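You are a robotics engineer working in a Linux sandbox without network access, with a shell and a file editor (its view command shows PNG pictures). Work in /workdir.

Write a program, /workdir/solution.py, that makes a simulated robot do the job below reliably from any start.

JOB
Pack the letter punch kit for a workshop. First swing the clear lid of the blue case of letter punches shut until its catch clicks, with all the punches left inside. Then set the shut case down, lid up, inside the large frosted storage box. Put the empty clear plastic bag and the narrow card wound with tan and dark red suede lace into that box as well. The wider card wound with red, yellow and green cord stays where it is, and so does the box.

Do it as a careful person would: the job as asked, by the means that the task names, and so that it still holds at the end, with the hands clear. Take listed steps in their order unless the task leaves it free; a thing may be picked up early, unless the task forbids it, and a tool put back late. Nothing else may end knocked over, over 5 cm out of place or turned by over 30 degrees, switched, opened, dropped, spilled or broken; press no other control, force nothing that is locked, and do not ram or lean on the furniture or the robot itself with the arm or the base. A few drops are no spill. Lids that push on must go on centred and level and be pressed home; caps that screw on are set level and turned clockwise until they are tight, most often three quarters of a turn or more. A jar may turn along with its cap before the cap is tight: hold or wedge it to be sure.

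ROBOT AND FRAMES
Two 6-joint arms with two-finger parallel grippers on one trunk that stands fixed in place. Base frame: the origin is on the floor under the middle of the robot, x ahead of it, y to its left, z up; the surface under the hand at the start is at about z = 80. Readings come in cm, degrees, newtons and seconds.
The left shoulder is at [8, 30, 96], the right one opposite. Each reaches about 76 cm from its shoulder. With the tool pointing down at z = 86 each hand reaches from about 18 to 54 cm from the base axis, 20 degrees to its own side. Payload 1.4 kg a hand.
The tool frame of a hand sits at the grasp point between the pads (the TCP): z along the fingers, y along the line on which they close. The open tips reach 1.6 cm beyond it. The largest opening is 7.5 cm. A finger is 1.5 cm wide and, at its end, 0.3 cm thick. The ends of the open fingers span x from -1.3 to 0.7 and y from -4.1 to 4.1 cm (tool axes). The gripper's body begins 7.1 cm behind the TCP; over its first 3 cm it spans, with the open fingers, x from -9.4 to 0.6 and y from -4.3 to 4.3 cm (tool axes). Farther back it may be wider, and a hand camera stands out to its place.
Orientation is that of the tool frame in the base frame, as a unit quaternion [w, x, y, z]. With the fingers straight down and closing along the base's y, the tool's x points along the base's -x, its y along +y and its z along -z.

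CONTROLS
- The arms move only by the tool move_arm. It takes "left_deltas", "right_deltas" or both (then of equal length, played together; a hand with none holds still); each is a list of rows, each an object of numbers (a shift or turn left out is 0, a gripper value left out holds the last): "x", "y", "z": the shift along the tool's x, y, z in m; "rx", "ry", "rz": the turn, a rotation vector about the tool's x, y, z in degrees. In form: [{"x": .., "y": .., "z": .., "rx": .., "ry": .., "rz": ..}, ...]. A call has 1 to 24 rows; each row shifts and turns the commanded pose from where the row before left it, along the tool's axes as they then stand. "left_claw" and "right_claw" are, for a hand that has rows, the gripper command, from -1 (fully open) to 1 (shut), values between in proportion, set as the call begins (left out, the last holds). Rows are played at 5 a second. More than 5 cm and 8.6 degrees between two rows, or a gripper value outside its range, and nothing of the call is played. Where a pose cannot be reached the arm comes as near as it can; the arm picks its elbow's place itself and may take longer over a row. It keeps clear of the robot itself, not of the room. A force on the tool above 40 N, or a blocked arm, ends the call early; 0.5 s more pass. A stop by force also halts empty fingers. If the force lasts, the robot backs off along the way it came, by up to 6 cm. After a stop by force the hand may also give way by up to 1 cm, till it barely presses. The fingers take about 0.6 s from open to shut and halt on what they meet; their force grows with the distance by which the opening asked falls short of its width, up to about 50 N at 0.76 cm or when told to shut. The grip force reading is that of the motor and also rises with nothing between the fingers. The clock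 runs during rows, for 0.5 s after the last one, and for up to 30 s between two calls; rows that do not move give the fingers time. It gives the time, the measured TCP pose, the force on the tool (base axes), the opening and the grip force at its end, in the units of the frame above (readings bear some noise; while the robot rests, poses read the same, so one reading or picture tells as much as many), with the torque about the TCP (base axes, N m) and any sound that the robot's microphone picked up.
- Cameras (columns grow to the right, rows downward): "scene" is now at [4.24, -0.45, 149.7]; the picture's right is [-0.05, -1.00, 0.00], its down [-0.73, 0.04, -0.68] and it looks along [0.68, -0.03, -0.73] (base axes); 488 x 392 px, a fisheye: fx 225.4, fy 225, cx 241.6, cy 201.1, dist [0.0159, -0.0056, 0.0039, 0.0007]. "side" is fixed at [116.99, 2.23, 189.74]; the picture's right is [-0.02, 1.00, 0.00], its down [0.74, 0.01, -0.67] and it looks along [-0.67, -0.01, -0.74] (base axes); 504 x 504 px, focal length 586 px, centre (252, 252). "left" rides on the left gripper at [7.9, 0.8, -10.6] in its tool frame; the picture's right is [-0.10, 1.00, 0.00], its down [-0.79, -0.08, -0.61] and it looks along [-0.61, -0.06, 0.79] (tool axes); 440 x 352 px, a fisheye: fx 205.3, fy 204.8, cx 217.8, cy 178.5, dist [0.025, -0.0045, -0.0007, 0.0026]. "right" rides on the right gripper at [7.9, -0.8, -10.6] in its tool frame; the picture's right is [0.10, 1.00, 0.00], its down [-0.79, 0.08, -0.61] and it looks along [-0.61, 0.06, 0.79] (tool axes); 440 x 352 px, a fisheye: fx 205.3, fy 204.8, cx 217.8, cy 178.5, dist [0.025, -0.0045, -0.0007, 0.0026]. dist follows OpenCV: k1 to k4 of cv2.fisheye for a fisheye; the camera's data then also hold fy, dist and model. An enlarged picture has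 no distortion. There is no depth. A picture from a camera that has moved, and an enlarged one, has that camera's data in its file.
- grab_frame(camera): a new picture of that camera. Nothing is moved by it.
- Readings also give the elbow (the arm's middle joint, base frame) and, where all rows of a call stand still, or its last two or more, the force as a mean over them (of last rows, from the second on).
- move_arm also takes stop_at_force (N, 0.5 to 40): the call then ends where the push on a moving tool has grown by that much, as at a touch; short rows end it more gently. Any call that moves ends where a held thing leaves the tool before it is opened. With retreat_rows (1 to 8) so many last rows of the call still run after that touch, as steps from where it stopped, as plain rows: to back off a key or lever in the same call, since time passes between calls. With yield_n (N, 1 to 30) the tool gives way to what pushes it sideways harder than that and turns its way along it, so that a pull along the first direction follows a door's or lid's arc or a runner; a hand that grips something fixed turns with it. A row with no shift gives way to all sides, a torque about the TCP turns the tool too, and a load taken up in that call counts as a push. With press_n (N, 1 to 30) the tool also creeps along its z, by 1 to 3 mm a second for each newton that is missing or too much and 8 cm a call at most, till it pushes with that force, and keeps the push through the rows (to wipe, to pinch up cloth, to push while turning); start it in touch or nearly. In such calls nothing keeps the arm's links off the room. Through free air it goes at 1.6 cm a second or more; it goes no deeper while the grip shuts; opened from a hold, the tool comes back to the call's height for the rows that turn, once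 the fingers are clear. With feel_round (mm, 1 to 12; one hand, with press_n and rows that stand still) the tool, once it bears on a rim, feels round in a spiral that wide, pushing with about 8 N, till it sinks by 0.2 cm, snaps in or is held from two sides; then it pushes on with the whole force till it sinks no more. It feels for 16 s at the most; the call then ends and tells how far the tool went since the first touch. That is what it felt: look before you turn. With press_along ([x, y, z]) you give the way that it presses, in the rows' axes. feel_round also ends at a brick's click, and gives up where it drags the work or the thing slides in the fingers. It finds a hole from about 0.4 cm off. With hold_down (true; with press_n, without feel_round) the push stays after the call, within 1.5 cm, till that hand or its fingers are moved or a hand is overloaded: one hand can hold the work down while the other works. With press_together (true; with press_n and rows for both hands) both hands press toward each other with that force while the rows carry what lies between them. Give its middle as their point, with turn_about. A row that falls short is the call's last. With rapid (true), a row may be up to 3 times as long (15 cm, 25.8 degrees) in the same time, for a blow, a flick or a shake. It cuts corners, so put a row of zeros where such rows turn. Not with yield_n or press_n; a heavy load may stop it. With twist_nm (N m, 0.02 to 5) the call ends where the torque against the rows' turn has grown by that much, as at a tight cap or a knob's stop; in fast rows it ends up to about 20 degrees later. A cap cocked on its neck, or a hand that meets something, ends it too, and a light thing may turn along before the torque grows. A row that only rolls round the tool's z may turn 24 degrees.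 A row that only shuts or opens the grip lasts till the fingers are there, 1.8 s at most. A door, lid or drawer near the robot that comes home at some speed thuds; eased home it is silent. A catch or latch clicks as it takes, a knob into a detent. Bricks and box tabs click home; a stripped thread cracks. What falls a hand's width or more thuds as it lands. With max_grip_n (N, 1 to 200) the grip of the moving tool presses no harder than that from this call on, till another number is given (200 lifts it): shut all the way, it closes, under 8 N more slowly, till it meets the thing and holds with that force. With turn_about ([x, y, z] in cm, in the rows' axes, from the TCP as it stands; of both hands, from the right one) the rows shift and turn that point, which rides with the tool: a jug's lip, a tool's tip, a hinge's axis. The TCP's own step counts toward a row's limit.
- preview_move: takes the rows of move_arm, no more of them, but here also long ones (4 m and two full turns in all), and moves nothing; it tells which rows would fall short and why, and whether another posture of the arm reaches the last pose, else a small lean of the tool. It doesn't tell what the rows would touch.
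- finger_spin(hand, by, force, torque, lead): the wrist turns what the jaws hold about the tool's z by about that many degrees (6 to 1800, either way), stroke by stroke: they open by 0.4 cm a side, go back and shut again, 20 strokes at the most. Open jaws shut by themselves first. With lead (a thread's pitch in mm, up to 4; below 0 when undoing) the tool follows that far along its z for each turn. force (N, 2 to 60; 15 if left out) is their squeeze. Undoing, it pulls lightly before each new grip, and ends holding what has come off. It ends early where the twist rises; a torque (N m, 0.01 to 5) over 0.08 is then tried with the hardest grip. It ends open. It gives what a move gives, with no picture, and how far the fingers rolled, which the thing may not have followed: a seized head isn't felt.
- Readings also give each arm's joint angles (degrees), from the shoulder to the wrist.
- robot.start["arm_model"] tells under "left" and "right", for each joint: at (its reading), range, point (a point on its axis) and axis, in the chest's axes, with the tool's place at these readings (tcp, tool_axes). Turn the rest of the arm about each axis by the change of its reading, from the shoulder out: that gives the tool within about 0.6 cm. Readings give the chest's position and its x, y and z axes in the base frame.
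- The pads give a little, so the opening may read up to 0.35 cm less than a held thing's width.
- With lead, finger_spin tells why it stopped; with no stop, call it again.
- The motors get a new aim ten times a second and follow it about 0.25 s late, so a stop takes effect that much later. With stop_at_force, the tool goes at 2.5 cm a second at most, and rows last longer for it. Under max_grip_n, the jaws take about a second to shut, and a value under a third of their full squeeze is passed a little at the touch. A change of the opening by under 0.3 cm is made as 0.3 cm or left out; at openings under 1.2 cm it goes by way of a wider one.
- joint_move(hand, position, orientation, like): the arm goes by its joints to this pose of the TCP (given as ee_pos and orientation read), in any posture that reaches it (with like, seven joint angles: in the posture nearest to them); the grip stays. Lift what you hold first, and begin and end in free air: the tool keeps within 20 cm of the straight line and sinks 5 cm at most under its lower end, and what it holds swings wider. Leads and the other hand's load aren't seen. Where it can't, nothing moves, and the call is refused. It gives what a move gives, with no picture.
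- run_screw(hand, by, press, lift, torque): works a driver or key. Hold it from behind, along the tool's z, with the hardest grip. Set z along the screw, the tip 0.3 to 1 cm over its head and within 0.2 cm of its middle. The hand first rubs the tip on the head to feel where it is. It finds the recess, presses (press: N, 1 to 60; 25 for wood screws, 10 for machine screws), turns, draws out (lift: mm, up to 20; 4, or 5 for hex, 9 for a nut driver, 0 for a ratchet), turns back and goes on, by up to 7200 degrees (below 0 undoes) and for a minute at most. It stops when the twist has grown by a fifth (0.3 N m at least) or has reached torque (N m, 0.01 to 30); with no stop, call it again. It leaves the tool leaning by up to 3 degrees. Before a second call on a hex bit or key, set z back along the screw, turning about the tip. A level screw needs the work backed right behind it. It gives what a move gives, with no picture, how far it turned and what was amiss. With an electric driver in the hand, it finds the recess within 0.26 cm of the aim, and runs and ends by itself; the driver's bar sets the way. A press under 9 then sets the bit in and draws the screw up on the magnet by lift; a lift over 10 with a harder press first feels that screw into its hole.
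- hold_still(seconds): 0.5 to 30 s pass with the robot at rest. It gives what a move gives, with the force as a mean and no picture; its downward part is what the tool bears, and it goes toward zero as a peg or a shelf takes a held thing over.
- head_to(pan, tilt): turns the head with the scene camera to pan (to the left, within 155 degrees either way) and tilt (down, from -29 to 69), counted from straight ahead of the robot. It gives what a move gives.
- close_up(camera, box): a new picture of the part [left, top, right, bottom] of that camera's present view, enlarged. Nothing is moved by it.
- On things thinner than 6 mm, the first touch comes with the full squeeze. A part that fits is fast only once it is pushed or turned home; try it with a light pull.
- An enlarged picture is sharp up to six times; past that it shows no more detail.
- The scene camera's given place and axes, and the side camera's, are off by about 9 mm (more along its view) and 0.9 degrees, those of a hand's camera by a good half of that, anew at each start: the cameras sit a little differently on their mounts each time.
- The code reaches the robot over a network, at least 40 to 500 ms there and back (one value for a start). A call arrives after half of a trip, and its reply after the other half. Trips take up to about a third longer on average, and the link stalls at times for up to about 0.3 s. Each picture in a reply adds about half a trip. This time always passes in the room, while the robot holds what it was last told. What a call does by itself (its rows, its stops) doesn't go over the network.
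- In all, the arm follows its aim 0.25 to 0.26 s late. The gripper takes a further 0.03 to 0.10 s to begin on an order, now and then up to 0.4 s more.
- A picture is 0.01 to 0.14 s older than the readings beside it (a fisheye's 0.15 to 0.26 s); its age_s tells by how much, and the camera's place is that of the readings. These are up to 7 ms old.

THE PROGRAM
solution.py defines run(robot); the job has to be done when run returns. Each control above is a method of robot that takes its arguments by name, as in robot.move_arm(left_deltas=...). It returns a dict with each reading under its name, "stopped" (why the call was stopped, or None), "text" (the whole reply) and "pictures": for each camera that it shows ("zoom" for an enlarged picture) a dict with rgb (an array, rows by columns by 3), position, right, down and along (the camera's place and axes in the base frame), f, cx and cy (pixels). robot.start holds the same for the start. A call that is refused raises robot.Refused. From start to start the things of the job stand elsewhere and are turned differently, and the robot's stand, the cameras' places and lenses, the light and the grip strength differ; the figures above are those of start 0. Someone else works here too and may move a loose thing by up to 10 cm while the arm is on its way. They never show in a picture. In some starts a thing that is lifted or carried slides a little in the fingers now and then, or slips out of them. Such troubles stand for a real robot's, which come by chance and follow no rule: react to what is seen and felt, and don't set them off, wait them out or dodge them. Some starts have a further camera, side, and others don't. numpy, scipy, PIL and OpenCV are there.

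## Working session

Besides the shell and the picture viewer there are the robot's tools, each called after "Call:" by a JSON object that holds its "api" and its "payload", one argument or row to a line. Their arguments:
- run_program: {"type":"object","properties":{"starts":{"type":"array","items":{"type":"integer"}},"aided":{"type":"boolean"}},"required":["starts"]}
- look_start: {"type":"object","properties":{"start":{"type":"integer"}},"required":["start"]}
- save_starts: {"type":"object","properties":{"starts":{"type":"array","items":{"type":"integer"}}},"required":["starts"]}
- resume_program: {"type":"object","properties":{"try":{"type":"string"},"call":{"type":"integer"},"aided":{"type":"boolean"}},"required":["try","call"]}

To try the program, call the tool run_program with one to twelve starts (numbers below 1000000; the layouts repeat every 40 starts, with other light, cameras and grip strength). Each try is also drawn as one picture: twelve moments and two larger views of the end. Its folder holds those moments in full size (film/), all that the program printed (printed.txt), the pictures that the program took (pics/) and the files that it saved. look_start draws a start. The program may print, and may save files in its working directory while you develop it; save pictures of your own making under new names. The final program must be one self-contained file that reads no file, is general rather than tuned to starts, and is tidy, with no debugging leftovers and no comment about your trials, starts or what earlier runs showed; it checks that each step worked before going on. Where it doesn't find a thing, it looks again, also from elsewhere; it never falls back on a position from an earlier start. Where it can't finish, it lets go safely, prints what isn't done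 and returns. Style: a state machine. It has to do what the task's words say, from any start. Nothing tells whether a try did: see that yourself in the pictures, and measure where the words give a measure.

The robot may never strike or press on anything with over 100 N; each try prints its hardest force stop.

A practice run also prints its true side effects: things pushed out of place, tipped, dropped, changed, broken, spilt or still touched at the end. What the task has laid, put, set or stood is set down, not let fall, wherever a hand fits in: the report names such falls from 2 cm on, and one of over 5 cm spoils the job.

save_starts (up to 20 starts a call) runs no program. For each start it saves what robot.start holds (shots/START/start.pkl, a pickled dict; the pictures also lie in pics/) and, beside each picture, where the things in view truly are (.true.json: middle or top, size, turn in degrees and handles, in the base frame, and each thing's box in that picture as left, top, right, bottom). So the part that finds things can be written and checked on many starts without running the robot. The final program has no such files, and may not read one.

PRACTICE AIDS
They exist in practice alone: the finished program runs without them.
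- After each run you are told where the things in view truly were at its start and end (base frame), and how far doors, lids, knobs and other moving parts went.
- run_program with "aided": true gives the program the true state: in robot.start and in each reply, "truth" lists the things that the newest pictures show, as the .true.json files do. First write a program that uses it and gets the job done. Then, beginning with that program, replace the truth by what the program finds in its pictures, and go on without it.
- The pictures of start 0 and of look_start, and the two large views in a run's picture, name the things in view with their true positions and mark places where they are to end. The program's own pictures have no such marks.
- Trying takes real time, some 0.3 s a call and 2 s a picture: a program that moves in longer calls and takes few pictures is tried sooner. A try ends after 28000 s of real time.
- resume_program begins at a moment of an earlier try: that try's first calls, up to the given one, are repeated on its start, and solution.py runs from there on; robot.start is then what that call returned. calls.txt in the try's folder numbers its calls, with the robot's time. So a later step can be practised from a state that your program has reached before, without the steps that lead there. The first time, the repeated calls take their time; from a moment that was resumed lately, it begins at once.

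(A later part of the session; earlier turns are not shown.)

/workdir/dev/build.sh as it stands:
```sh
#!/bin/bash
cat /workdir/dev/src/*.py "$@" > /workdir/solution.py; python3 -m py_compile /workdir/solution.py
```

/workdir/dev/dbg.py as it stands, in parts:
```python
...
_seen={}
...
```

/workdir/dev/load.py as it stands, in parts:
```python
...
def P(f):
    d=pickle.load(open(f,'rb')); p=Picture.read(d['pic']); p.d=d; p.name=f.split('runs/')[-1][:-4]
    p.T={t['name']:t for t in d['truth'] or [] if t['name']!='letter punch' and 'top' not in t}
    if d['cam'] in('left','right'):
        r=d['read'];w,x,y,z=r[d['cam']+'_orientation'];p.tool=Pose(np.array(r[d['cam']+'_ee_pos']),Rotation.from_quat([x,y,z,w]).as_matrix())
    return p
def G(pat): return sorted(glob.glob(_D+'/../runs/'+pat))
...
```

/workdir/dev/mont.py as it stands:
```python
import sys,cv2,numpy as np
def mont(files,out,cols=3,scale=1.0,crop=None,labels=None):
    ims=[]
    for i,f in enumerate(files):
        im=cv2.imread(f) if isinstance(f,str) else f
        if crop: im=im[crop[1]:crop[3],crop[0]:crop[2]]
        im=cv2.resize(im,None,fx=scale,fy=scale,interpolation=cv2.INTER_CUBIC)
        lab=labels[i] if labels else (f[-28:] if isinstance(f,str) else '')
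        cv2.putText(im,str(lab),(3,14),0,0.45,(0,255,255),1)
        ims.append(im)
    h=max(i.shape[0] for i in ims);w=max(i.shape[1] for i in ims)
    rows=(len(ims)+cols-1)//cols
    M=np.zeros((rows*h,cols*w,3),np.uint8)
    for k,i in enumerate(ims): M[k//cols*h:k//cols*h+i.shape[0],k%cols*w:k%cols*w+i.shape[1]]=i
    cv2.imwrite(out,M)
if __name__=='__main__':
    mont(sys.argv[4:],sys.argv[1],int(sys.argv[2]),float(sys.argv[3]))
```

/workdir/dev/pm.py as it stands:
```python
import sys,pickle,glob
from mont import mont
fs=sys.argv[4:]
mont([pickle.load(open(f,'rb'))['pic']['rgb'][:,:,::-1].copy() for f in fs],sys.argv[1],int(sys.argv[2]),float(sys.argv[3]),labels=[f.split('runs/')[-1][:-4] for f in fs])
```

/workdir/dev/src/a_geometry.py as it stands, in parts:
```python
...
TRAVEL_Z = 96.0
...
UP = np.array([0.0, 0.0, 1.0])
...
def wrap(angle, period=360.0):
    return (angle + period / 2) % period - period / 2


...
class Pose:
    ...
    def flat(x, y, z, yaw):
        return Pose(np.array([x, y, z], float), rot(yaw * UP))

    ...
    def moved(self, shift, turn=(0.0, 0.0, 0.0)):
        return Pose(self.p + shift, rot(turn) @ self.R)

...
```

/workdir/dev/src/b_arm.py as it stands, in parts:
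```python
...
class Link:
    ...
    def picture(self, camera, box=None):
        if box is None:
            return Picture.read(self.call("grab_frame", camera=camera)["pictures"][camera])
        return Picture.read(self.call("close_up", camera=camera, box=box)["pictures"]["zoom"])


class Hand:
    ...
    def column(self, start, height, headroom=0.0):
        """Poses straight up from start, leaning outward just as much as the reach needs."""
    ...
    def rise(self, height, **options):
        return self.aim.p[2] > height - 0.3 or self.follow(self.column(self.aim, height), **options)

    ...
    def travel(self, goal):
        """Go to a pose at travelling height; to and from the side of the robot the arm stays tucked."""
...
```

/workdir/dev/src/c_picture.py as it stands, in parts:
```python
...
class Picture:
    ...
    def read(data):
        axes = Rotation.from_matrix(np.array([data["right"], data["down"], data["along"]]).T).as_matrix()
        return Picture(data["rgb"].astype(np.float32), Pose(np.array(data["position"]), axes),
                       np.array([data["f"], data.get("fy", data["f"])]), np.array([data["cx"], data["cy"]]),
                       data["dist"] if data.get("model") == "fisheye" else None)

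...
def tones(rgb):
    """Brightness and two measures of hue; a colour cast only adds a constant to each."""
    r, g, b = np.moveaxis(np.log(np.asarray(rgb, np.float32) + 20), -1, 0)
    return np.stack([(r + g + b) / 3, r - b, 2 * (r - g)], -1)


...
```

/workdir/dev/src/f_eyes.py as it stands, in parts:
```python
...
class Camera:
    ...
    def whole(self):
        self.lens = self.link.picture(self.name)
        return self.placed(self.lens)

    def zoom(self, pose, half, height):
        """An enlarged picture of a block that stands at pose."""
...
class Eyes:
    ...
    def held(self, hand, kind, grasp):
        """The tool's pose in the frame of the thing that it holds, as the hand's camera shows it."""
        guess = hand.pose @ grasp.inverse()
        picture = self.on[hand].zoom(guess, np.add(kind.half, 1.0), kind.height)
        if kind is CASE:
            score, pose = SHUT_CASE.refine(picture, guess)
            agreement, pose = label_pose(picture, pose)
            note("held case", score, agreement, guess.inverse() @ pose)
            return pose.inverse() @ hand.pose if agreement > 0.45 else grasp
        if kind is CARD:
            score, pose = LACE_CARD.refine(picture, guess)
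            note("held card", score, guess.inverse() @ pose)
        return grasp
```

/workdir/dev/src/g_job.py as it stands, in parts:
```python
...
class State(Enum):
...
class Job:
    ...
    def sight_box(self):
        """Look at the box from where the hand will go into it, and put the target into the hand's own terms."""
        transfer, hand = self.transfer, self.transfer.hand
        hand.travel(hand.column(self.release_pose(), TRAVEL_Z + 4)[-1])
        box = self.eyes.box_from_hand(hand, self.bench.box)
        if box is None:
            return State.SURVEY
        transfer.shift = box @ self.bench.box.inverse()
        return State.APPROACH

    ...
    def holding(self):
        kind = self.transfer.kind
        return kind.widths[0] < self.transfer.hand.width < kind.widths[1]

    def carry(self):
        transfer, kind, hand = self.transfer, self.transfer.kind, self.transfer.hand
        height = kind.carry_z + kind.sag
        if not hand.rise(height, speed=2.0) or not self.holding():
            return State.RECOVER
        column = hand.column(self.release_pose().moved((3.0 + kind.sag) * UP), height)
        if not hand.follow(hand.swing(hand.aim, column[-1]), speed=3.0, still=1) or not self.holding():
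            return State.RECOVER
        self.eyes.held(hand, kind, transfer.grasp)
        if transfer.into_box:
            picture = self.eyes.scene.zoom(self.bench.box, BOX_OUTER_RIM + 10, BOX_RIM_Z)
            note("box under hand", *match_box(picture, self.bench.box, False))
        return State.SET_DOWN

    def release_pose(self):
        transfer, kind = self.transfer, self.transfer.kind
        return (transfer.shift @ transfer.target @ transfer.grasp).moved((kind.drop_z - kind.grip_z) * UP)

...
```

View /workdir/runs/011_start0/film.png

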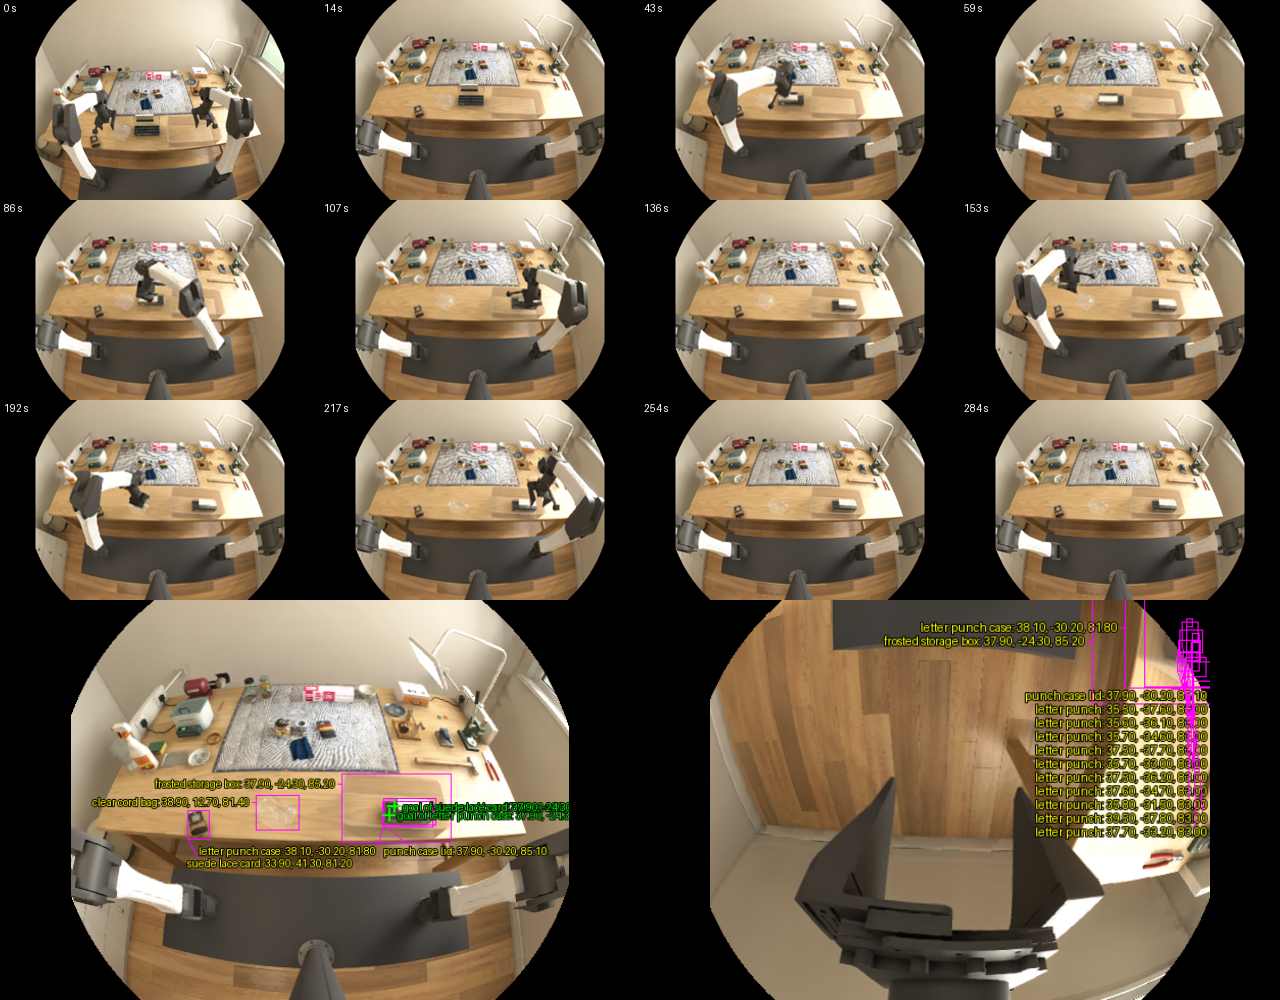

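```bash
cd /workdir/dev; R=../runs/011_start0; python3 pm.py ../view/a.png 4 1.05 $R/p032* $R/p108* $R/p037* $R/p048* $R/p053* $R/p064* $R/p049* $R/p069* $R/p087* $R/p091* $R/p076* $R/p017*
```

```text
(no output)
```

View /workdir/view/a.png

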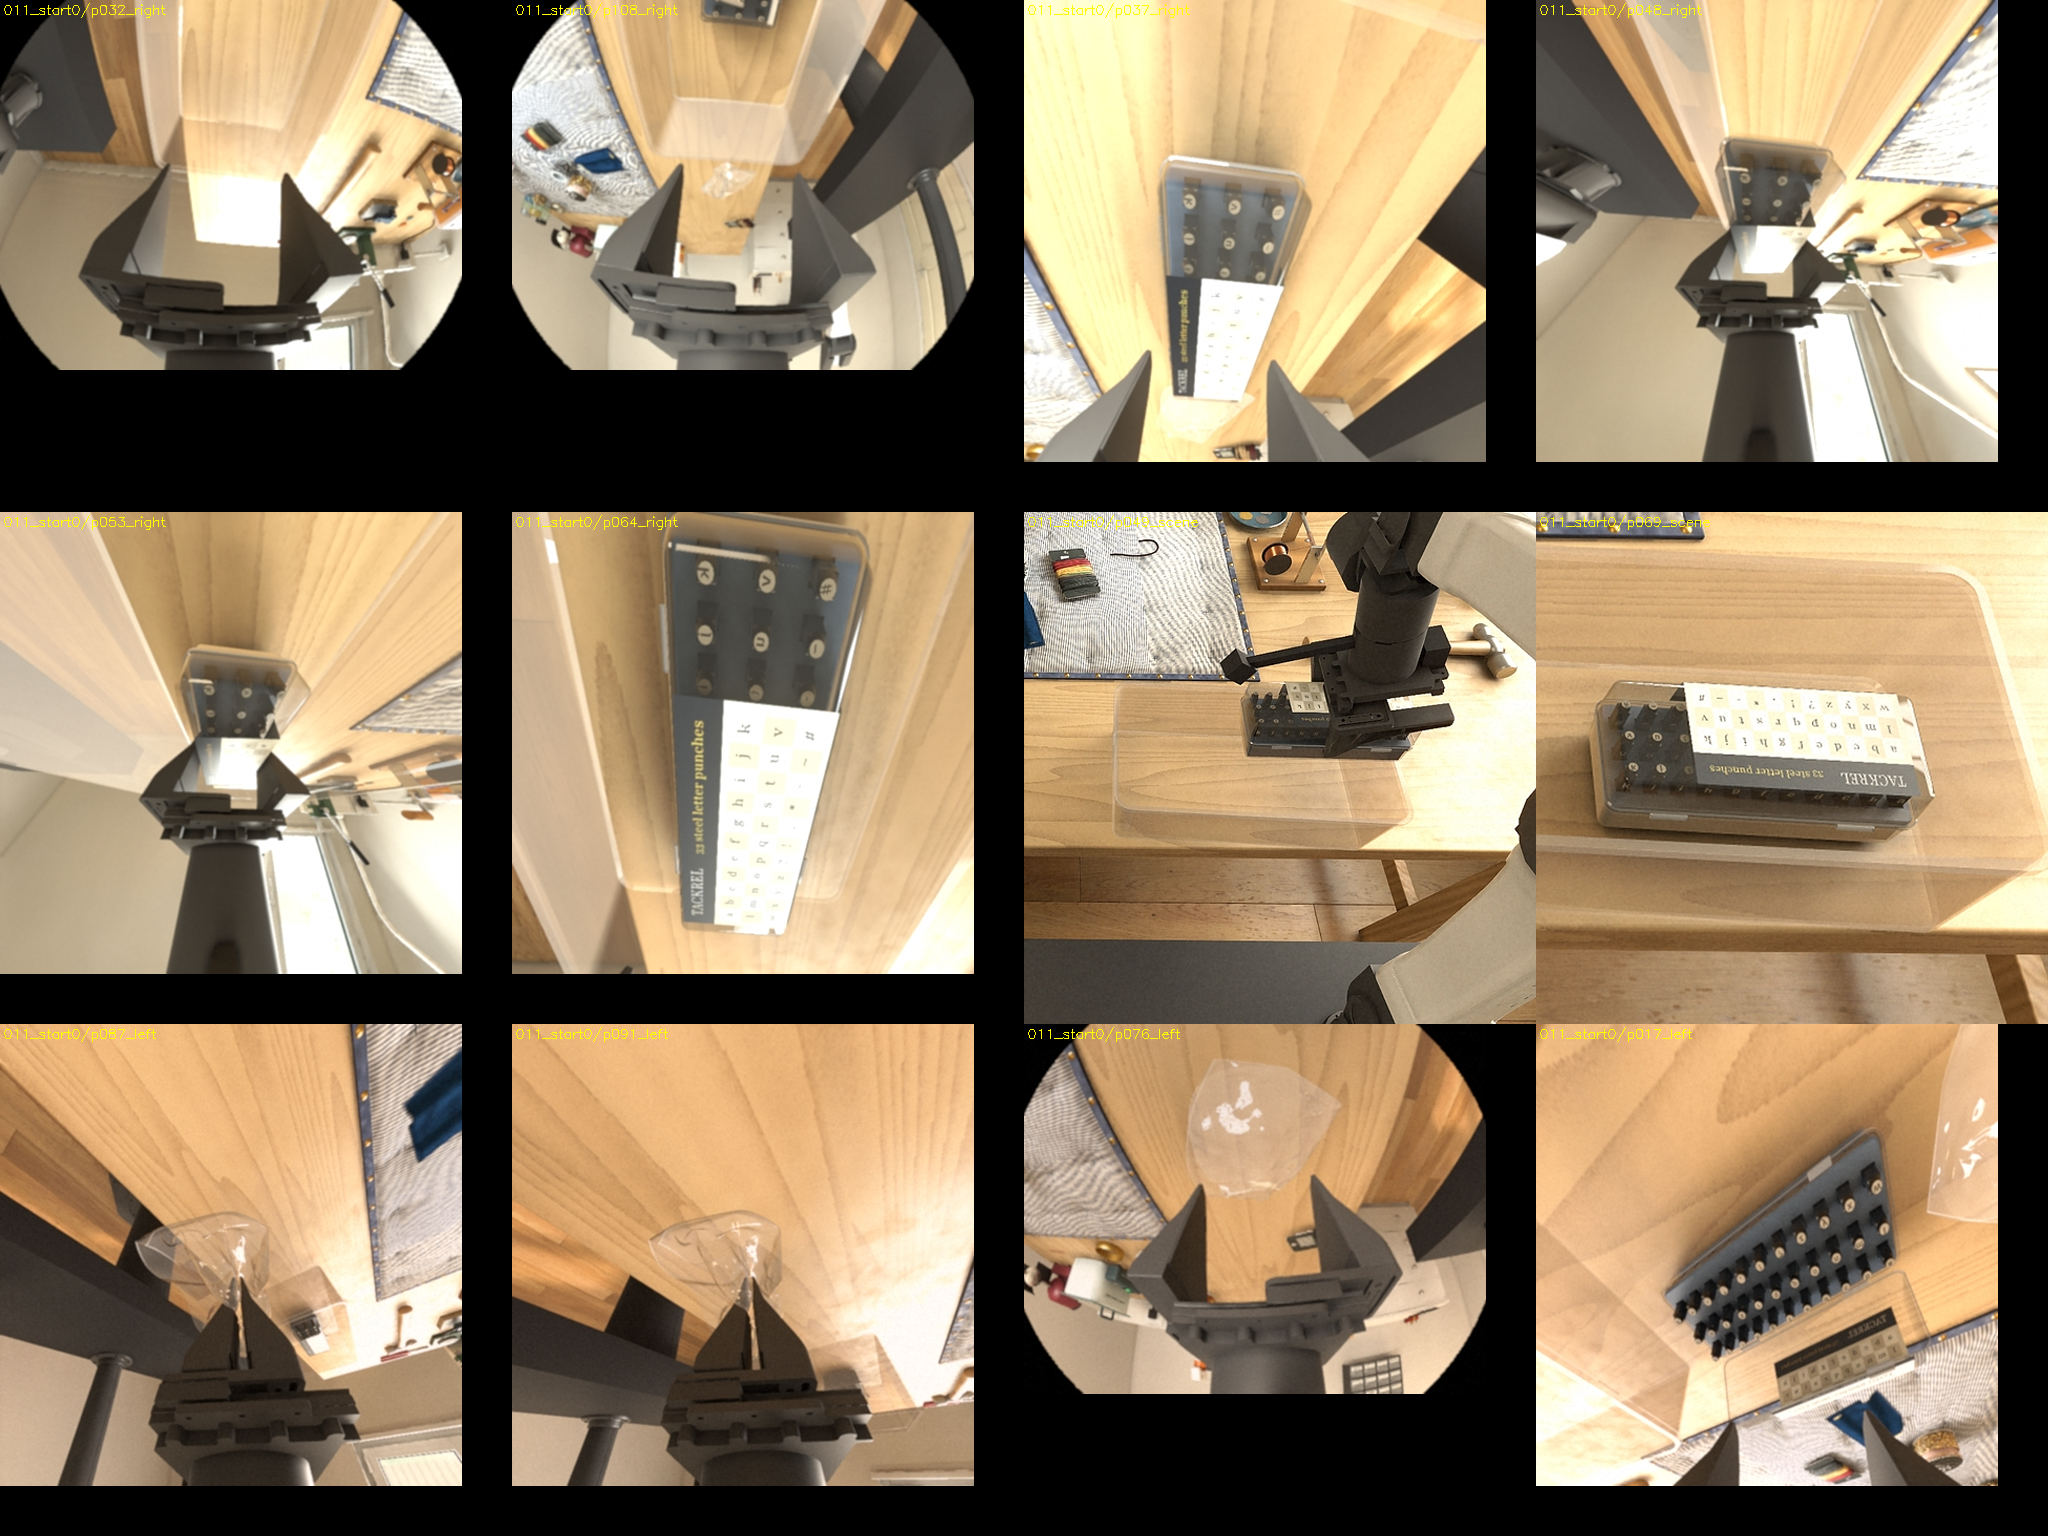

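```bash
cd /workdir/dev; cat > t_v.py <<'EOF'
from load import *
ims=[]
for f in ('011_start0/p032*','011_start0/p108*'):
    p=P(G(f)[0]);t=tones(cv2.GaussianBlur(p.rgb,(0,0),0.7))
    def g(a,k): return cv2.cvtColor(np.clip(128+(a-np.median(a[20:120,160:330]))*k,0,255).astype(np.uint8),cv2.COLOR_GRAY2BGR)
    ims+=[i[:200,90:420] for i in (p.rgb[:,:,::-1].astype(np.uint8),g(-t[...,1],600),g(t[...,0],500))]
mont(ims,'../view/a.png',3,2,labels=['']*40)
EOF
python3 t_v.py
```

```text
(no output)
```

View /workdir/view/a.png

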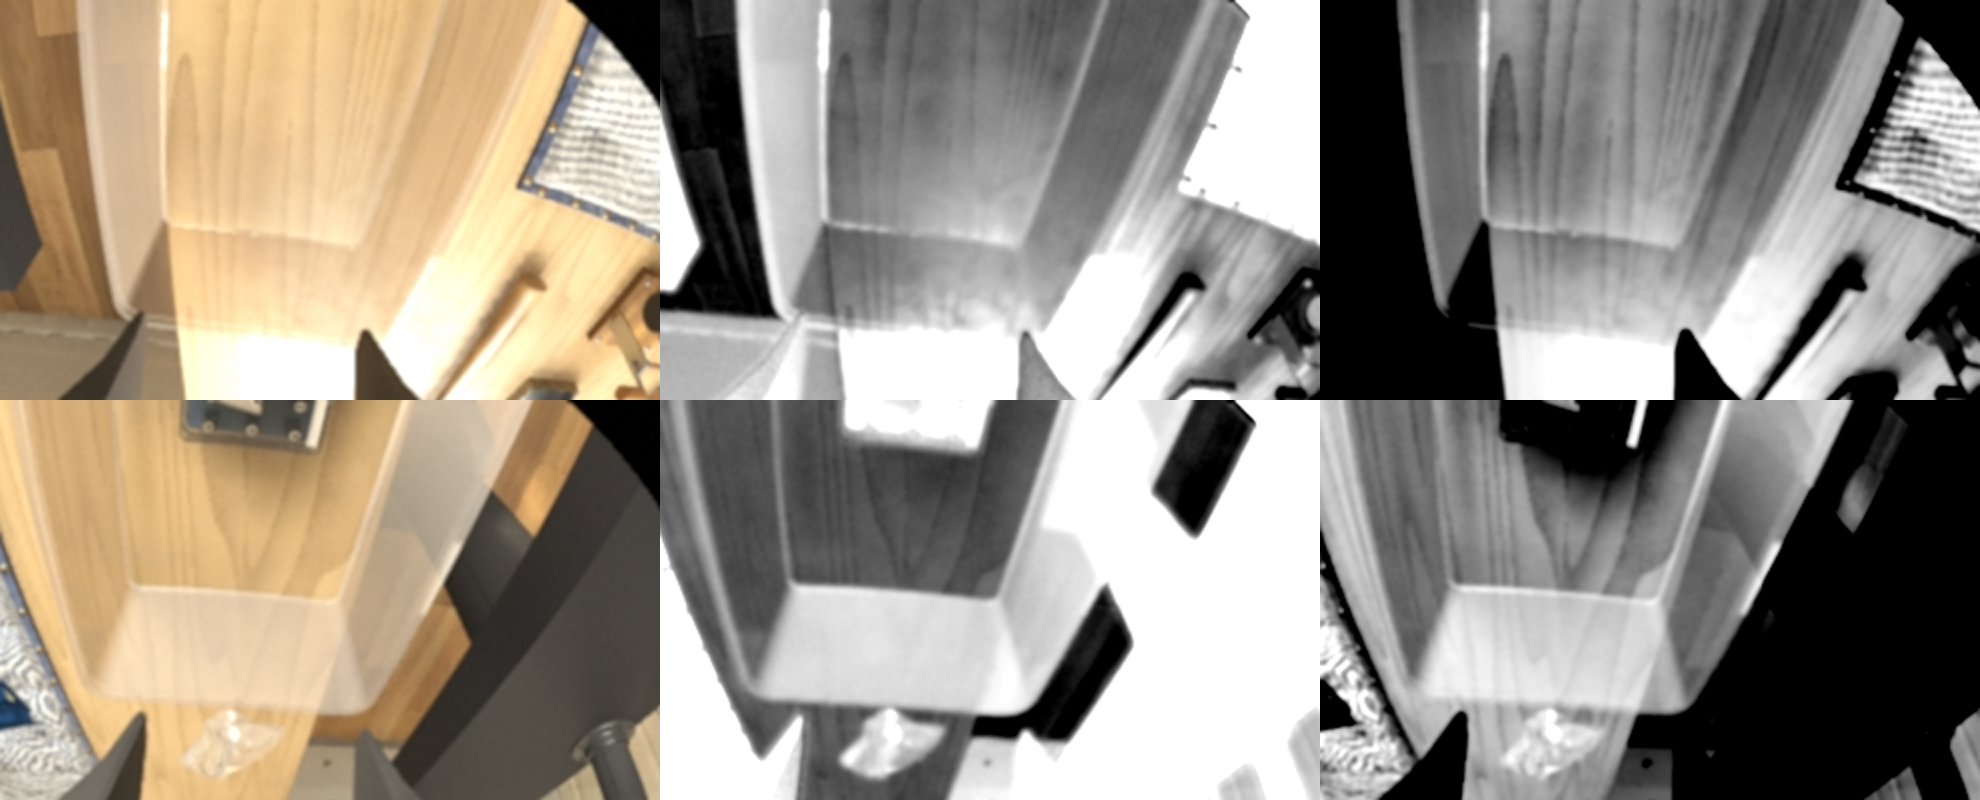

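```bash
cd /workdir/dev; python3 - <<'EOF'
s=open('src/g_job.py').read()
s=s.replace("""        hand.travel(hand.column(self.release_pose(), TRAVEL_Z + 4)[-1])
""","""        behind = self.release_pose() @ Pose(-16.0 * UP)
        hand.travel(hand.column(behind, max(behind.p[2], TRAVEL_Z) + 1.0)[-1])
""")
s=s.replace("""        if not hand.rise(height, speed=2.0) or not self.holding():
            return State.RECOVER
""","""        if not (hand.rise(height, speed=2.0) and hand.rise(kind.carry_z - hand.lag) and self.holding()):
            return State.RECOVER
""")
open('src/g_job.py','w').write(s)
s=open('src/f_eyes.py').read()
s=s.replace("picture = self.on[hand].zoom(guess, np.add(kind.half, 1.0), kind.height)","picture = self.on[hand].zoom(guess.moved(kind.height * guess.R[:, 2]), np.subtract(kind.half, (0, 1.5)), 0)")
open('src/f_eyes.py','w').write(s)
EOF
cat > aid.py <<'EOF'

def _box_from_hand(self,hand,guess):
    hand.link.tag='_box';self.on[hand].whole()
    hand.link.tag='_boxz';hand.link.picture(hand.side,[100,0,340,200]);hand.link.tag=''
    c,yaw=_seen['frosted storage box'][:2]
    return Pose.flat(c[0],c[1],80,guess.yaw+wrap(yaw+90-guess.yaw,180))
Eyes.box_from_hand=_box_from_hand
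EOF
./build.sh dbg.py aid.py
```

```text
(no output)
```

Call:
{"api": "run_program", "payload": {
  "starts": [1,3,6,10,11,13,14,21],
  "aided": true
}}

```text
start 1: the program ran to its end; ended at 192 s after 85 calls; force stops 0; side effects: none; picture: runs/012_start1/film.png
truly, at the start (base frame, cm): punch case lid middle [49.1, 5.0, 85.7], turned to 105.0 degrees (shut 0.0, open 105.0); letter punch case middle [42.3, 5.0, 81.4], turned -90.0 degrees; frosted storage box top [37.9, -22.9, 80.3], turned 102.0 degrees; clear cord bag middle [42.5, 24.0, 81.2]; frosted storage box middle [37.9, -22.9, 85.2], turned 102.0 degrees; suede lace card middle [46.4, 49.2, 81.2], turned -132.0 degrees; letter punch middle [40.5, 12.5, 82.6], turned -90.0 degrees; letter punch middle [42.5, 12.5, 82.6], turned -90.0 degrees; letter punch middle [44.5, 12.5, 82.6], turned -90.0 degrees; letter punch middle [40.5, 11.0, 82.6], turned -90.0 degrees; letter punch middle [42.5, 11.0, 82.6], turned -90.0 degrees; letter punch middle [44.5, 11.0, 82.6], turned -90.0 degrees; letter punch middle [40.5, 9.5, 82.6], turned -90.0 degrees; letter punch middle [42.5, 9.5, 82.6], turned -90.0 degrees; letter punch middle [44.5, 9.5, 82.6], turned -90.0 degrees; letter punch middle [40.5, 8.0, 82.6], turned -90.0 degrees
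truly, at the end (base frame, cm): punch case lid middle [49.3, 5.0, 85.7], turned to 105.0 degrees (shut 0.0, open 105.0); letter punch case middle [42.4, 4.9, 81.4], turned -90.0 degrees; frosted storage box top [37.9, -22.9, 80.3], turned 102.0 degrees; clear cord bag middle [42.5, 24.0, 81.2]; frosted storage box middle [37.9, -22.9, 85.2], turned 102.0 degrees; suede lace card middle [46.4, 49.2, 81.2], turned -132.0 degrees
truly, parts that move: punch case lid turns from 0 (shut) to 105 (open) degrees: 105 at the start, 105 to 105 on the way, 105 at the end
Not done: lid

start 3: the program ran to its end; ended at 269 s after 145 calls; force stops 0; side effects: none; picture: runs/012_start3/film.png
truly, at the start (base frame, cm): punch case lid middle [49.1, -15.0, 85.7], turned to 105.0 degrees (shut 0.0, open 105.0); letter punch case middle [42.3, -15.0, 81.4], turned -90.0 degrees; frosted storage box top [37.8, -55.5, 80.3], turned 85.0 degrees; clear cord bag middle [42.5, 4.0, 81.2]; frosted storage box middle [37.8, -55.5, 85.2], turned 85.0 degrees; suede lace card middle [48.9, 23.7, 81.2], turned 69.0 degrees; letter punch middle [40.5, -22.5, 82.6], turned -90.0 degrees; letter punch middle [42.5, -22.5, 82.6], turned -90.0 degrees; letter punch middle [40.5, -21.0, 82.6], turned -90.0 degrees; letter punch middle [42.5, -21.0, 82.6], turned -90.0 degrees; letter punch middle [40.5, -19.5, 82.6], turned -90.0 degrees; letter punch middle [42.5, -19.5, 82.6], turned -90.0 degrees; letter punch middle [44.5, -19.5, 82.6], turned -90.0 degrees; letter punch middle [40.5, -18.0, 82.6], turned -90.0 degrees; letter punch middle [42.5, -18.0, 82.6], turned -90.0 degrees; letter punch middle [44.5, -18.0, 82.6], turned -90.0 degrees
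truly, at the end (base frame, cm): punch case lid middle [42.4, -14.9, 84.7], turned to -0.0 degrees (shut 0.0, open 105.0); letter punch case middle [42.2, -14.9, 81.4], turned -90.0 degrees; frosted storage box top [37.8, -55.5, 80.3], turned 85.0 degrees; clear cord bag middle [42.5, 4.0, 81.2]; frosted storage box middle [37.8, -55.5, 85.2], turned 85.0 degrees; suede lace card middle [48.9, 23.7, 81.2], turned 69.0 degrees
truly, parts that move: punch case lid turns from 0 (shut) to 105 (open) degrees: 105 at the start, -0 to 105 on the way, -0 at the end; coil winder crank turns from 0 (shut) to 360 (open) degrees: 0 at the start, 0 to 0 on the way, 0 at the end; copper wire reel turns from 0 (shut) to 360 (open) degrees: 0 at the start, 0 to 0 on the way, 0 at the end
Not done:

start 6: the program ran to its end; ended at 334 s after 187 calls; force stops 0; side effects: none; picture: runs/012_start6/film.png
truly, at the start (base frame, cm): punch case lid middle [49.1, -5.0, 85.7], turned to 105.0 degrees (shut 0.0, open 105.0); letter punch case middle [42.3, -5.0, 81.4], turned -90.0 degrees; frosted storage box top [40.1, -44.4, 80.3], turned -121.0 degrees; clear cord bag middle [42.5, 14.0, 81.2]; frosted storage box middle [40.1, -44.4, 85.2], turned -121.0 degrees; suede lace card middle [34.4, 28.0, 81.2], turned 37.0 degrees; letter punch middle [40.5, -12.5, 82.6], turned -90.0 degrees; letter punch middle [42.5, -12.5, 82.6], turned -90.0 degrees; letter punch middle [40.5, -11.0, 82.6], turned -90.0 degrees; letter punch middle [44.5, -12.5, 82.6], turned -90.0 degrees; letter punch middle [42.5, -11.0, 82.6], turned -90.0 degrees; letter punch middle [40.5, -9.5, 82.6], turned -90.0 degrees; letter punch middle [44.5, -11.0, 82.6], turned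 -90.0 degrees; letter punch middle [42.5, -9.5, 82.6], turned -90.0 degrees; letter punch middle [40.5, -8.0, 82.6], turned -90.0 degrees; letter punch middle [44.5, -9.5, 82.6], turned -90.0 degrees
truly, at the end (base frame, cm): punch case lid middle [37.0, -49.0, 85.1], turned to -0.0 degrees (shut 0.0, open 105.0); letter punch case middle [37.2, -49.0, 81.8], turned 61.0 degrees; frosted storage box top [40.1, -44.4, 80.3], turned -121.0 degrees; clear cord bag middle [49.2, -38.3, 81.7]; frosted storage box middle [40.1, -44.4, 85.2], turned -121.0 degrees; suede lace card middle [44.7, -36.6, 81.6], turned -31.0 degrees; letter punch middle [31.6, -54.5, 83.0], turned 61.0 degrees; letter punch middle [32.3, -53.2, 83.0], turned 61.0 degrees; letter punch middle [33.1, -51.9, 83.0], turned 61.0 degrees; letter punch middle [33.4, -55.5, 83.0], turned 61.0 degrees; letter punch middle [33.8, -50.6, 83.0], turned 61.0 degrees; letter punch middle [34.5, -49.3, 83.0], turned 61.0 degrees; letter punch middle [35.1, -56.5, 83.0], turned 61.0 degrees; letter punch middle [35.3, -48.0, 83.0], turned 61.0 degrees; letter punch middle [36.0, -46.7, 83.0], turned 61.0 degrees; letter punch middle [36.7, -45.3, 83.0], turned 61.0 degrees
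truly, parts that move: punch case lid turns from 0 (shut) to 105 (open) degrees: 105 at the start, -0 to 105 on the way, -0 at the end; coil winder crank turns from 0 (shut) to 360 (open) degrees: 0 at the start, 0 to 0 on the way, 0 at the end; copper wire reel turns from 0 (shut) to 360 (open) degrees: 0 at the start, 0 to 0 on the way, 0 at the end

start 10: the program ran to its end; ended at 255 s after 152 calls; force stops 0; side effects: none; picture: runs/012_start10/film.png
truly, at the start (base frame, cm): punch case lid middle [54.1, 0.0, 85.7], turned to 105.0 degrees (shut 0.0, open 105.0); letter punch case middle [47.3, 0.0, 81.4], turned -90.0 degrees; frosted storage box top [45.6, -38.7, 80.3], turned -79.0 degrees; clear cord bag middle [47.5, 19.0, 81.2]; frosted storage box middle [45.6, -38.7, 85.2], turned -79.0 degrees; suede lace card middle [39.1, 42.3, 81.2], turned 70.0 degrees; letter punch middle [45.5, -7.5, 82.6], turned -90.0 degrees; letter punch middle [45.5, 7.5, 82.6], turned -90.0 degrees; letter punch middle [47.5, -7.5, 82.6], turned -90.0 degrees; letter punch middle [47.5, 7.5, 82.6], turned -90.0 degrees; letter punch middle [49.5, -7.5, 82.6], turned -90.0 degrees; letter punch middle [45.5, -6.0, 82.6], turned -90.0 degrees; letter punch middle [49.5, 7.5, 82.6], turned -90.0 degrees; letter punch middle [45.5, 6.0, 82.6], turned -90.0 degrees; letter punch middle [47.5, -6.0, 82.6], turned -90.0 degrees; letter punch middle [47.5, 6.0, 82.6], turned -90.0 degrees
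truly, at the end (base frame, cm): punch case lid middle [47.4, 0.1, 84.7], turned to -0.0 degrees (shut 0.0, open 105.0); letter punch case middle [47.2, 0.0, 81.4], turned -90.0 degrees; frosted storage box top [45.6, -38.7, 80.3], turned -79.0 degrees; clear cord bag middle [47.5, 19.0, 81.2]; frosted storage box middle [45.6, -38.7, 85.2], turned -79.0 degrees; suede lace card middle [39.1, 42.3, 81.2], turned 70.0 degrees
truly, parts that move: punch case lid turns from 0 (shut) to 105 (open) degrees: 105 at the start, -0 to 105 on the way, -0 at the end; coil winder crank turns from 0 (shut) to 360 (open) degrees: 0 at the start, 0 to 0 on the way, 0 at the end; copper wire reel turns from 0 (shut) to 360 (open) degrees: 0 at the start, 0 to 0 on the way, 0 at the end
Not done:

start 11: the program ran to its end; ended at 355 s after 196 calls; force stops 0; side effects: none; picture: runs/012_start11/film.png
truly, at the start (base frame, cm): punch case lid middle [54.1, -10.0, 85.7], turned to 105.0 degrees (shut 0.0, open 105.0); letter punch case middle [47.3, -10.0, 81.4], turned -90.0 degrees; clear cord bag middle [47.5, 9.0, 81.2]; frosted storage box middle [45.4, -38.2, 85.2], turned -109.0 degrees; suede lace card middle [54.6, 29.3, 81.2], turned 149.0 degrees; letter punch middle [45.5, -17.5, 82.6], turned -90.0 degrees; letter punch middle [45.5, -16.0, 82.6], turned -90.0 degrees; letter punch middle [47.5, -17.5, 82.6], turned -90.0 degrees; letter punch middle [45.5, -14.5, 82.6], turned -90.0 degrees; letter punch middle [47.5, -16.0, 82.6], turned -90.0 degrees; letter punch middle [45.5, -13.0, 82.6], turned -90.0 degrees; letter punch middle [49.5, -17.5, 82.6], turned -90.0 degrees; letter punch middle [47.5, -14.5, 82.6], turned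 -90.0 degrees; letter punch middle [49.5, -16.0, 82.6], turned -90.0 degrees; letter punch middle [45.5, -11.5, 82.6], turned -90.0 degrees; letter punch middle [47.5, -13.0, 82.6], turned -90.0 degrees
truly, at the end (base frame, cm): punch case lid middle [48.1, -32.2, 85.1], turned to -0.0 degrees (shut 0.0, open 105.0); letter punch case middle [48.2, -32.2, 81.8], turned 69.0 degrees; frosted storage box top [45.4, -38.2, 80.3], turned -109.0 degrees; clear cord bag middle [44.8, -45.4, 80.9]; frosted storage box middle [45.4, -38.2, 85.2], turned -109.0 degrees; suede lace card middle [42.4, -46.0, 81.8], turned 155.0 degrees; letter punch middle [43.5, -38.4, 83.0], turned 69.0 degrees; letter punch middle [44.0, -37.0, 83.0], turned 69.0 degrees
truly, parts that move: punch case lid turns from 0 (shut) to 105 (open) degrees: 105 at the start, -0 to 105 on the way, -0 at the end; coil winder crank turns from 0 (shut) to 360 (open) degrees: 0 at the start, 0 to 0 on the way, 0 at the end; copper wire reel turns from 0 (shut) to 360 (open) degrees: 0 at the start, 0 to 0 on the way, 0 at the end; spray bottle trigger turns from 0 (shut) to 20 (open) degrees: -0 at the start, -0 to -0 on the way, -0 at the end; ultrasonic cleaner lid turns from 0 (shut) to 98 (open) degrees: -0 at the start, -0 to -0 on the way, -0 at the end

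start 13: the program ran to its end; ended at 303 s after 182 calls; force stops 0; side effects: frosted box was pushed out of place; picture: runs/012_start13/film.png
truly, at the start (base frame, cm): punch case lid middle [44.1, 10.0, 85.7], turned to 105.0 degrees (shut 0.0, open 105.0); letter punch case middle [37.3, 10.0, 81.4], turned -90.0 degrees; frosted storage box top [37.5, -20.0, 80.3], turned -90.0 degrees; clear cord bag middle [37.5, 29.0, 81.2]; frosted storage box middle [37.5, -20.0, 85.2], turned -90.0 degrees; suede lace card middle [28.5, 49.0, 81.2], turned 155.0 degrees; letter punch middle [39.5, 17.5, 82.6], turned -90.0 degrees; letter punch middle [37.5, 17.5, 82.6], turned -90.0 degrees; letter punch middle [35.5, 17.5, 82.6], turned -90.0 degrees; letter punch middle [39.5, 16.0, 82.6], turned -90.0 degrees; letter punch middle [37.5, 16.0, 82.6], turned -90.0 degrees; letter punch middle [35.5, 16.0, 82.6], turned -90.0 degrees; letter punch middle [39.5, 14.5, 82.6], turned -90.0 degrees; letter punch middle [37.5, 14.5, 82.6], turned -90.0 degrees; letter punch middle [35.5, 14.5, 82.6], turned -90.0 degrees; letter punch middle [39.5, 13.0, 82.6], turned -90.0 degrees
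truly, at the end (base frame, cm): punch case lid middle [40.8, -18.2, 85.1], turned to -0.0 degrees (shut 0.0, open 105.0); letter punch case middle [40.7, -18.3, 81.8], turned -99.0 degrees; frosted storage box top [39.8, -24.8, 80.3], turned -100.0 degrees; clear cord bag middle [31.5, 18.2, 81.4]; frosted storage box middle [39.8, -24.8, 85.2], turned -100.0 degrees; suede lace card middle [28.5, 49.0, 81.2], turned 155.0 degrees; letter punch middle [38.4, -21.0, 83.0], turned -99.0 degrees; letter punch middle [38.7, -19.5, 83.0], turned -99.0 degrees; letter punch middle [38.2, -22.4, 83.0], turned -99.0 degrees; letter punch middle [38.9, -18.0, 83.0], turned -99.0 degrees; letter punch middle [38.0, -23.9, 83.0], turned -99.0 degrees; letter punch middle [39.1, -16.5, 83.0], turned -99.0 degrees; letter punch middle [37.8, -25.4, 83.0], turned -99.0 degrees; letter punch middle [40.0, -10.5, 83.0], turned -99.0 degrees; letter punch middle [40.2, -22.7, 83.0], turned -99.0 degrees; letter punch middle [40.0, -24.2, 83.0], turned -99.0 degrees
truly, parts that move: punch case lid turns from 0 (shut) to 105 (open) degrees: 105 at the start, -0 to 105 on the way, -0 at the end; coil winder crank turns from 0 (shut) to 360 (open) degrees: 0 at the start, 0 to 0 on the way, 0 at the end; copper wire reel turns from 0 (shut) to 360 (open) degrees: 0 at the start, 0 to 0 on the way, 0 at the end; punch guide turns from 0 (shut) to 100 (open) degrees: -0 at the start, -0 to -0 on the way, -0 at the end
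Not done:

start 14: the program ran to its end; ended at 447 s after 229 calls; force stops 0; side effects: none; picture: runs/012_start14/film.png
truly, at the start (base frame, cm): punch case lid middle [49.1, 10.0, 85.7], turned to 105.0 degrees (shut 0.0, open 105.0); letter punch case middle [42.3, 10.0, 81.4], turned -90.0 degrees; frosted storage box top [39.9, -19.5, 80.3], turned 119.0 degrees; clear cord bag middle [42.5, 29.0, 81.2]; frosted storage box middle [39.9, -19.5, 85.2], turned 119.0 degrees; suede lace card middle [35.1, 55.6, 81.2], turned 104.0 degrees; letter punch middle [40.5, 17.5, 82.6], turned -90.0 degrees; letter punch middle [42.5, 17.5, 82.6], turned -90.0 degrees; letter punch middle [44.5, 17.5, 82.6], turned -90.0 degrees; letter punch middle [40.5, 16.0, 82.6], turned -90.0 degrees; letter punch middle [42.5, 16.0, 82.6], turned -90.0 degrees; letter punch middle [44.5, 16.0, 82.6], turned -90.0 degrees; letter punch middle [40.5, 14.5, 82.6], turned -90.0 degrees; letter punch middle [42.5, 14.5, 82.6], turned -90.0 degrees; letter punch middle [44.5, 14.5, 82.6], turned -90.0 degrees; letter punch middle [40.5, 13.0, 82.6], turned -90.0 degrees
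truly, at the end (base frame, cm): punch case lid middle [37.8, -15.9, 85.1], turned to -0.0 degrees (shut 0.0, open 105.0); letter punch case middle [38.0, -15.8, 81.8], turned 119.0 degrees; frosted storage box top [39.9, -19.5, 80.3], turned 119.0 degrees; clear cord bag middle [43.8, -28.4, 82.2]; frosted storage box middle [39.9, -19.5, 85.2], turned 119.0 degrees; suede lace card middle [35.1, 55.6, 81.2], turned 104.0 degrees
truly, parts that move: punch case lid turns from 0 (shut) to 105 (open) degrees: 105 at the start, -0 to 105 on the way, -0 at the end; coil winder crank turns from 0 (shut) to 360 (open) degrees: 0 at the start, 0 to 0 on the way, 0 at the end; copper wire reel turns from 0 (shut) to 360 (open) degrees: 0 at the start, 0 to 0 on the way, 0 at the end; punch guide turns from 0 (shut) to 100 (open) degrees: -0 at the start, -0 to -0 on the way, -0 at the end
Not done:

start 21: the program ran to its end; ended at 58 s after 27 calls; force stops 0; side effects: none; picture: runs/012_start21/film.png
truly, at the start (base frame, cm): punch case lid middle [54.1, 5.0, 85.7], turned to 105.0 degrees (shut 0.0, open 105.0); letter punch case middle [47.3, 5.0, 81.4], turned -90.0 degrees; frosted storage box top [49.3, -28.9, 80.3], turned -101.0 degrees; clear cord bag middle [47.5, 24.0, 81.2]; frosted storage box middle [49.3, -28.9, 85.2], turned -101.0 degrees; suede lace card middle [42.5, 35.2, 81.2], turned -88.0 degrees; letter punch middle [45.5, 12.5, 82.6], turned -90.0 degrees; letter punch middle [47.5, 12.5, 82.6], turned -90.0 degrees; letter punch middle [45.5, 11.0, 82.6], turned -90.0 degrees; letter punch middle [49.5, 12.5, 82.6], turned -90.0 degrees; letter punch middle [47.5, 11.0, 82.6], turned -90.0 degrees; letter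 punch middle [45.5, 9.5, 82.6], turned -90.0 degrees; letter punch middle [49.5, 11.0, 82.6], turned -90.0 degrees; letter punch middle [47.5, 9.5, 82.6], turned -90.0 degrees; letter punch middle [49.5, 9.5, 82.6], turned -90.0 degrees; letter punch middle [45.5, 8.0, 82.6], turned -90.0 degrees
truly, at the end (base frame, cm): punch case lid middle [47.5, 5.0, 84.7], turned to -0.0 degrees (shut 0.0, open 105.0); letter punch case middle [47.3, 5.0, 81.4], turned -90.0 degrees; frosted storage box top [49.3, -28.9, 80.3], turned -101.0 degrees; clear cord bag middle [47.5, 24.0, 81.2]; frosted storage box middle [49.3, -28.9, 85.2], turned -101.0 degrees; suede lace card middle [42.5, 35.2, 81.2], turned -88.0 degrees
truly, parts that move: punch case lid turns from 0 (shut) to 105 (open) degrees: 105 at the start, -0 to 105 on the way, -0 at the end
Not done:
```

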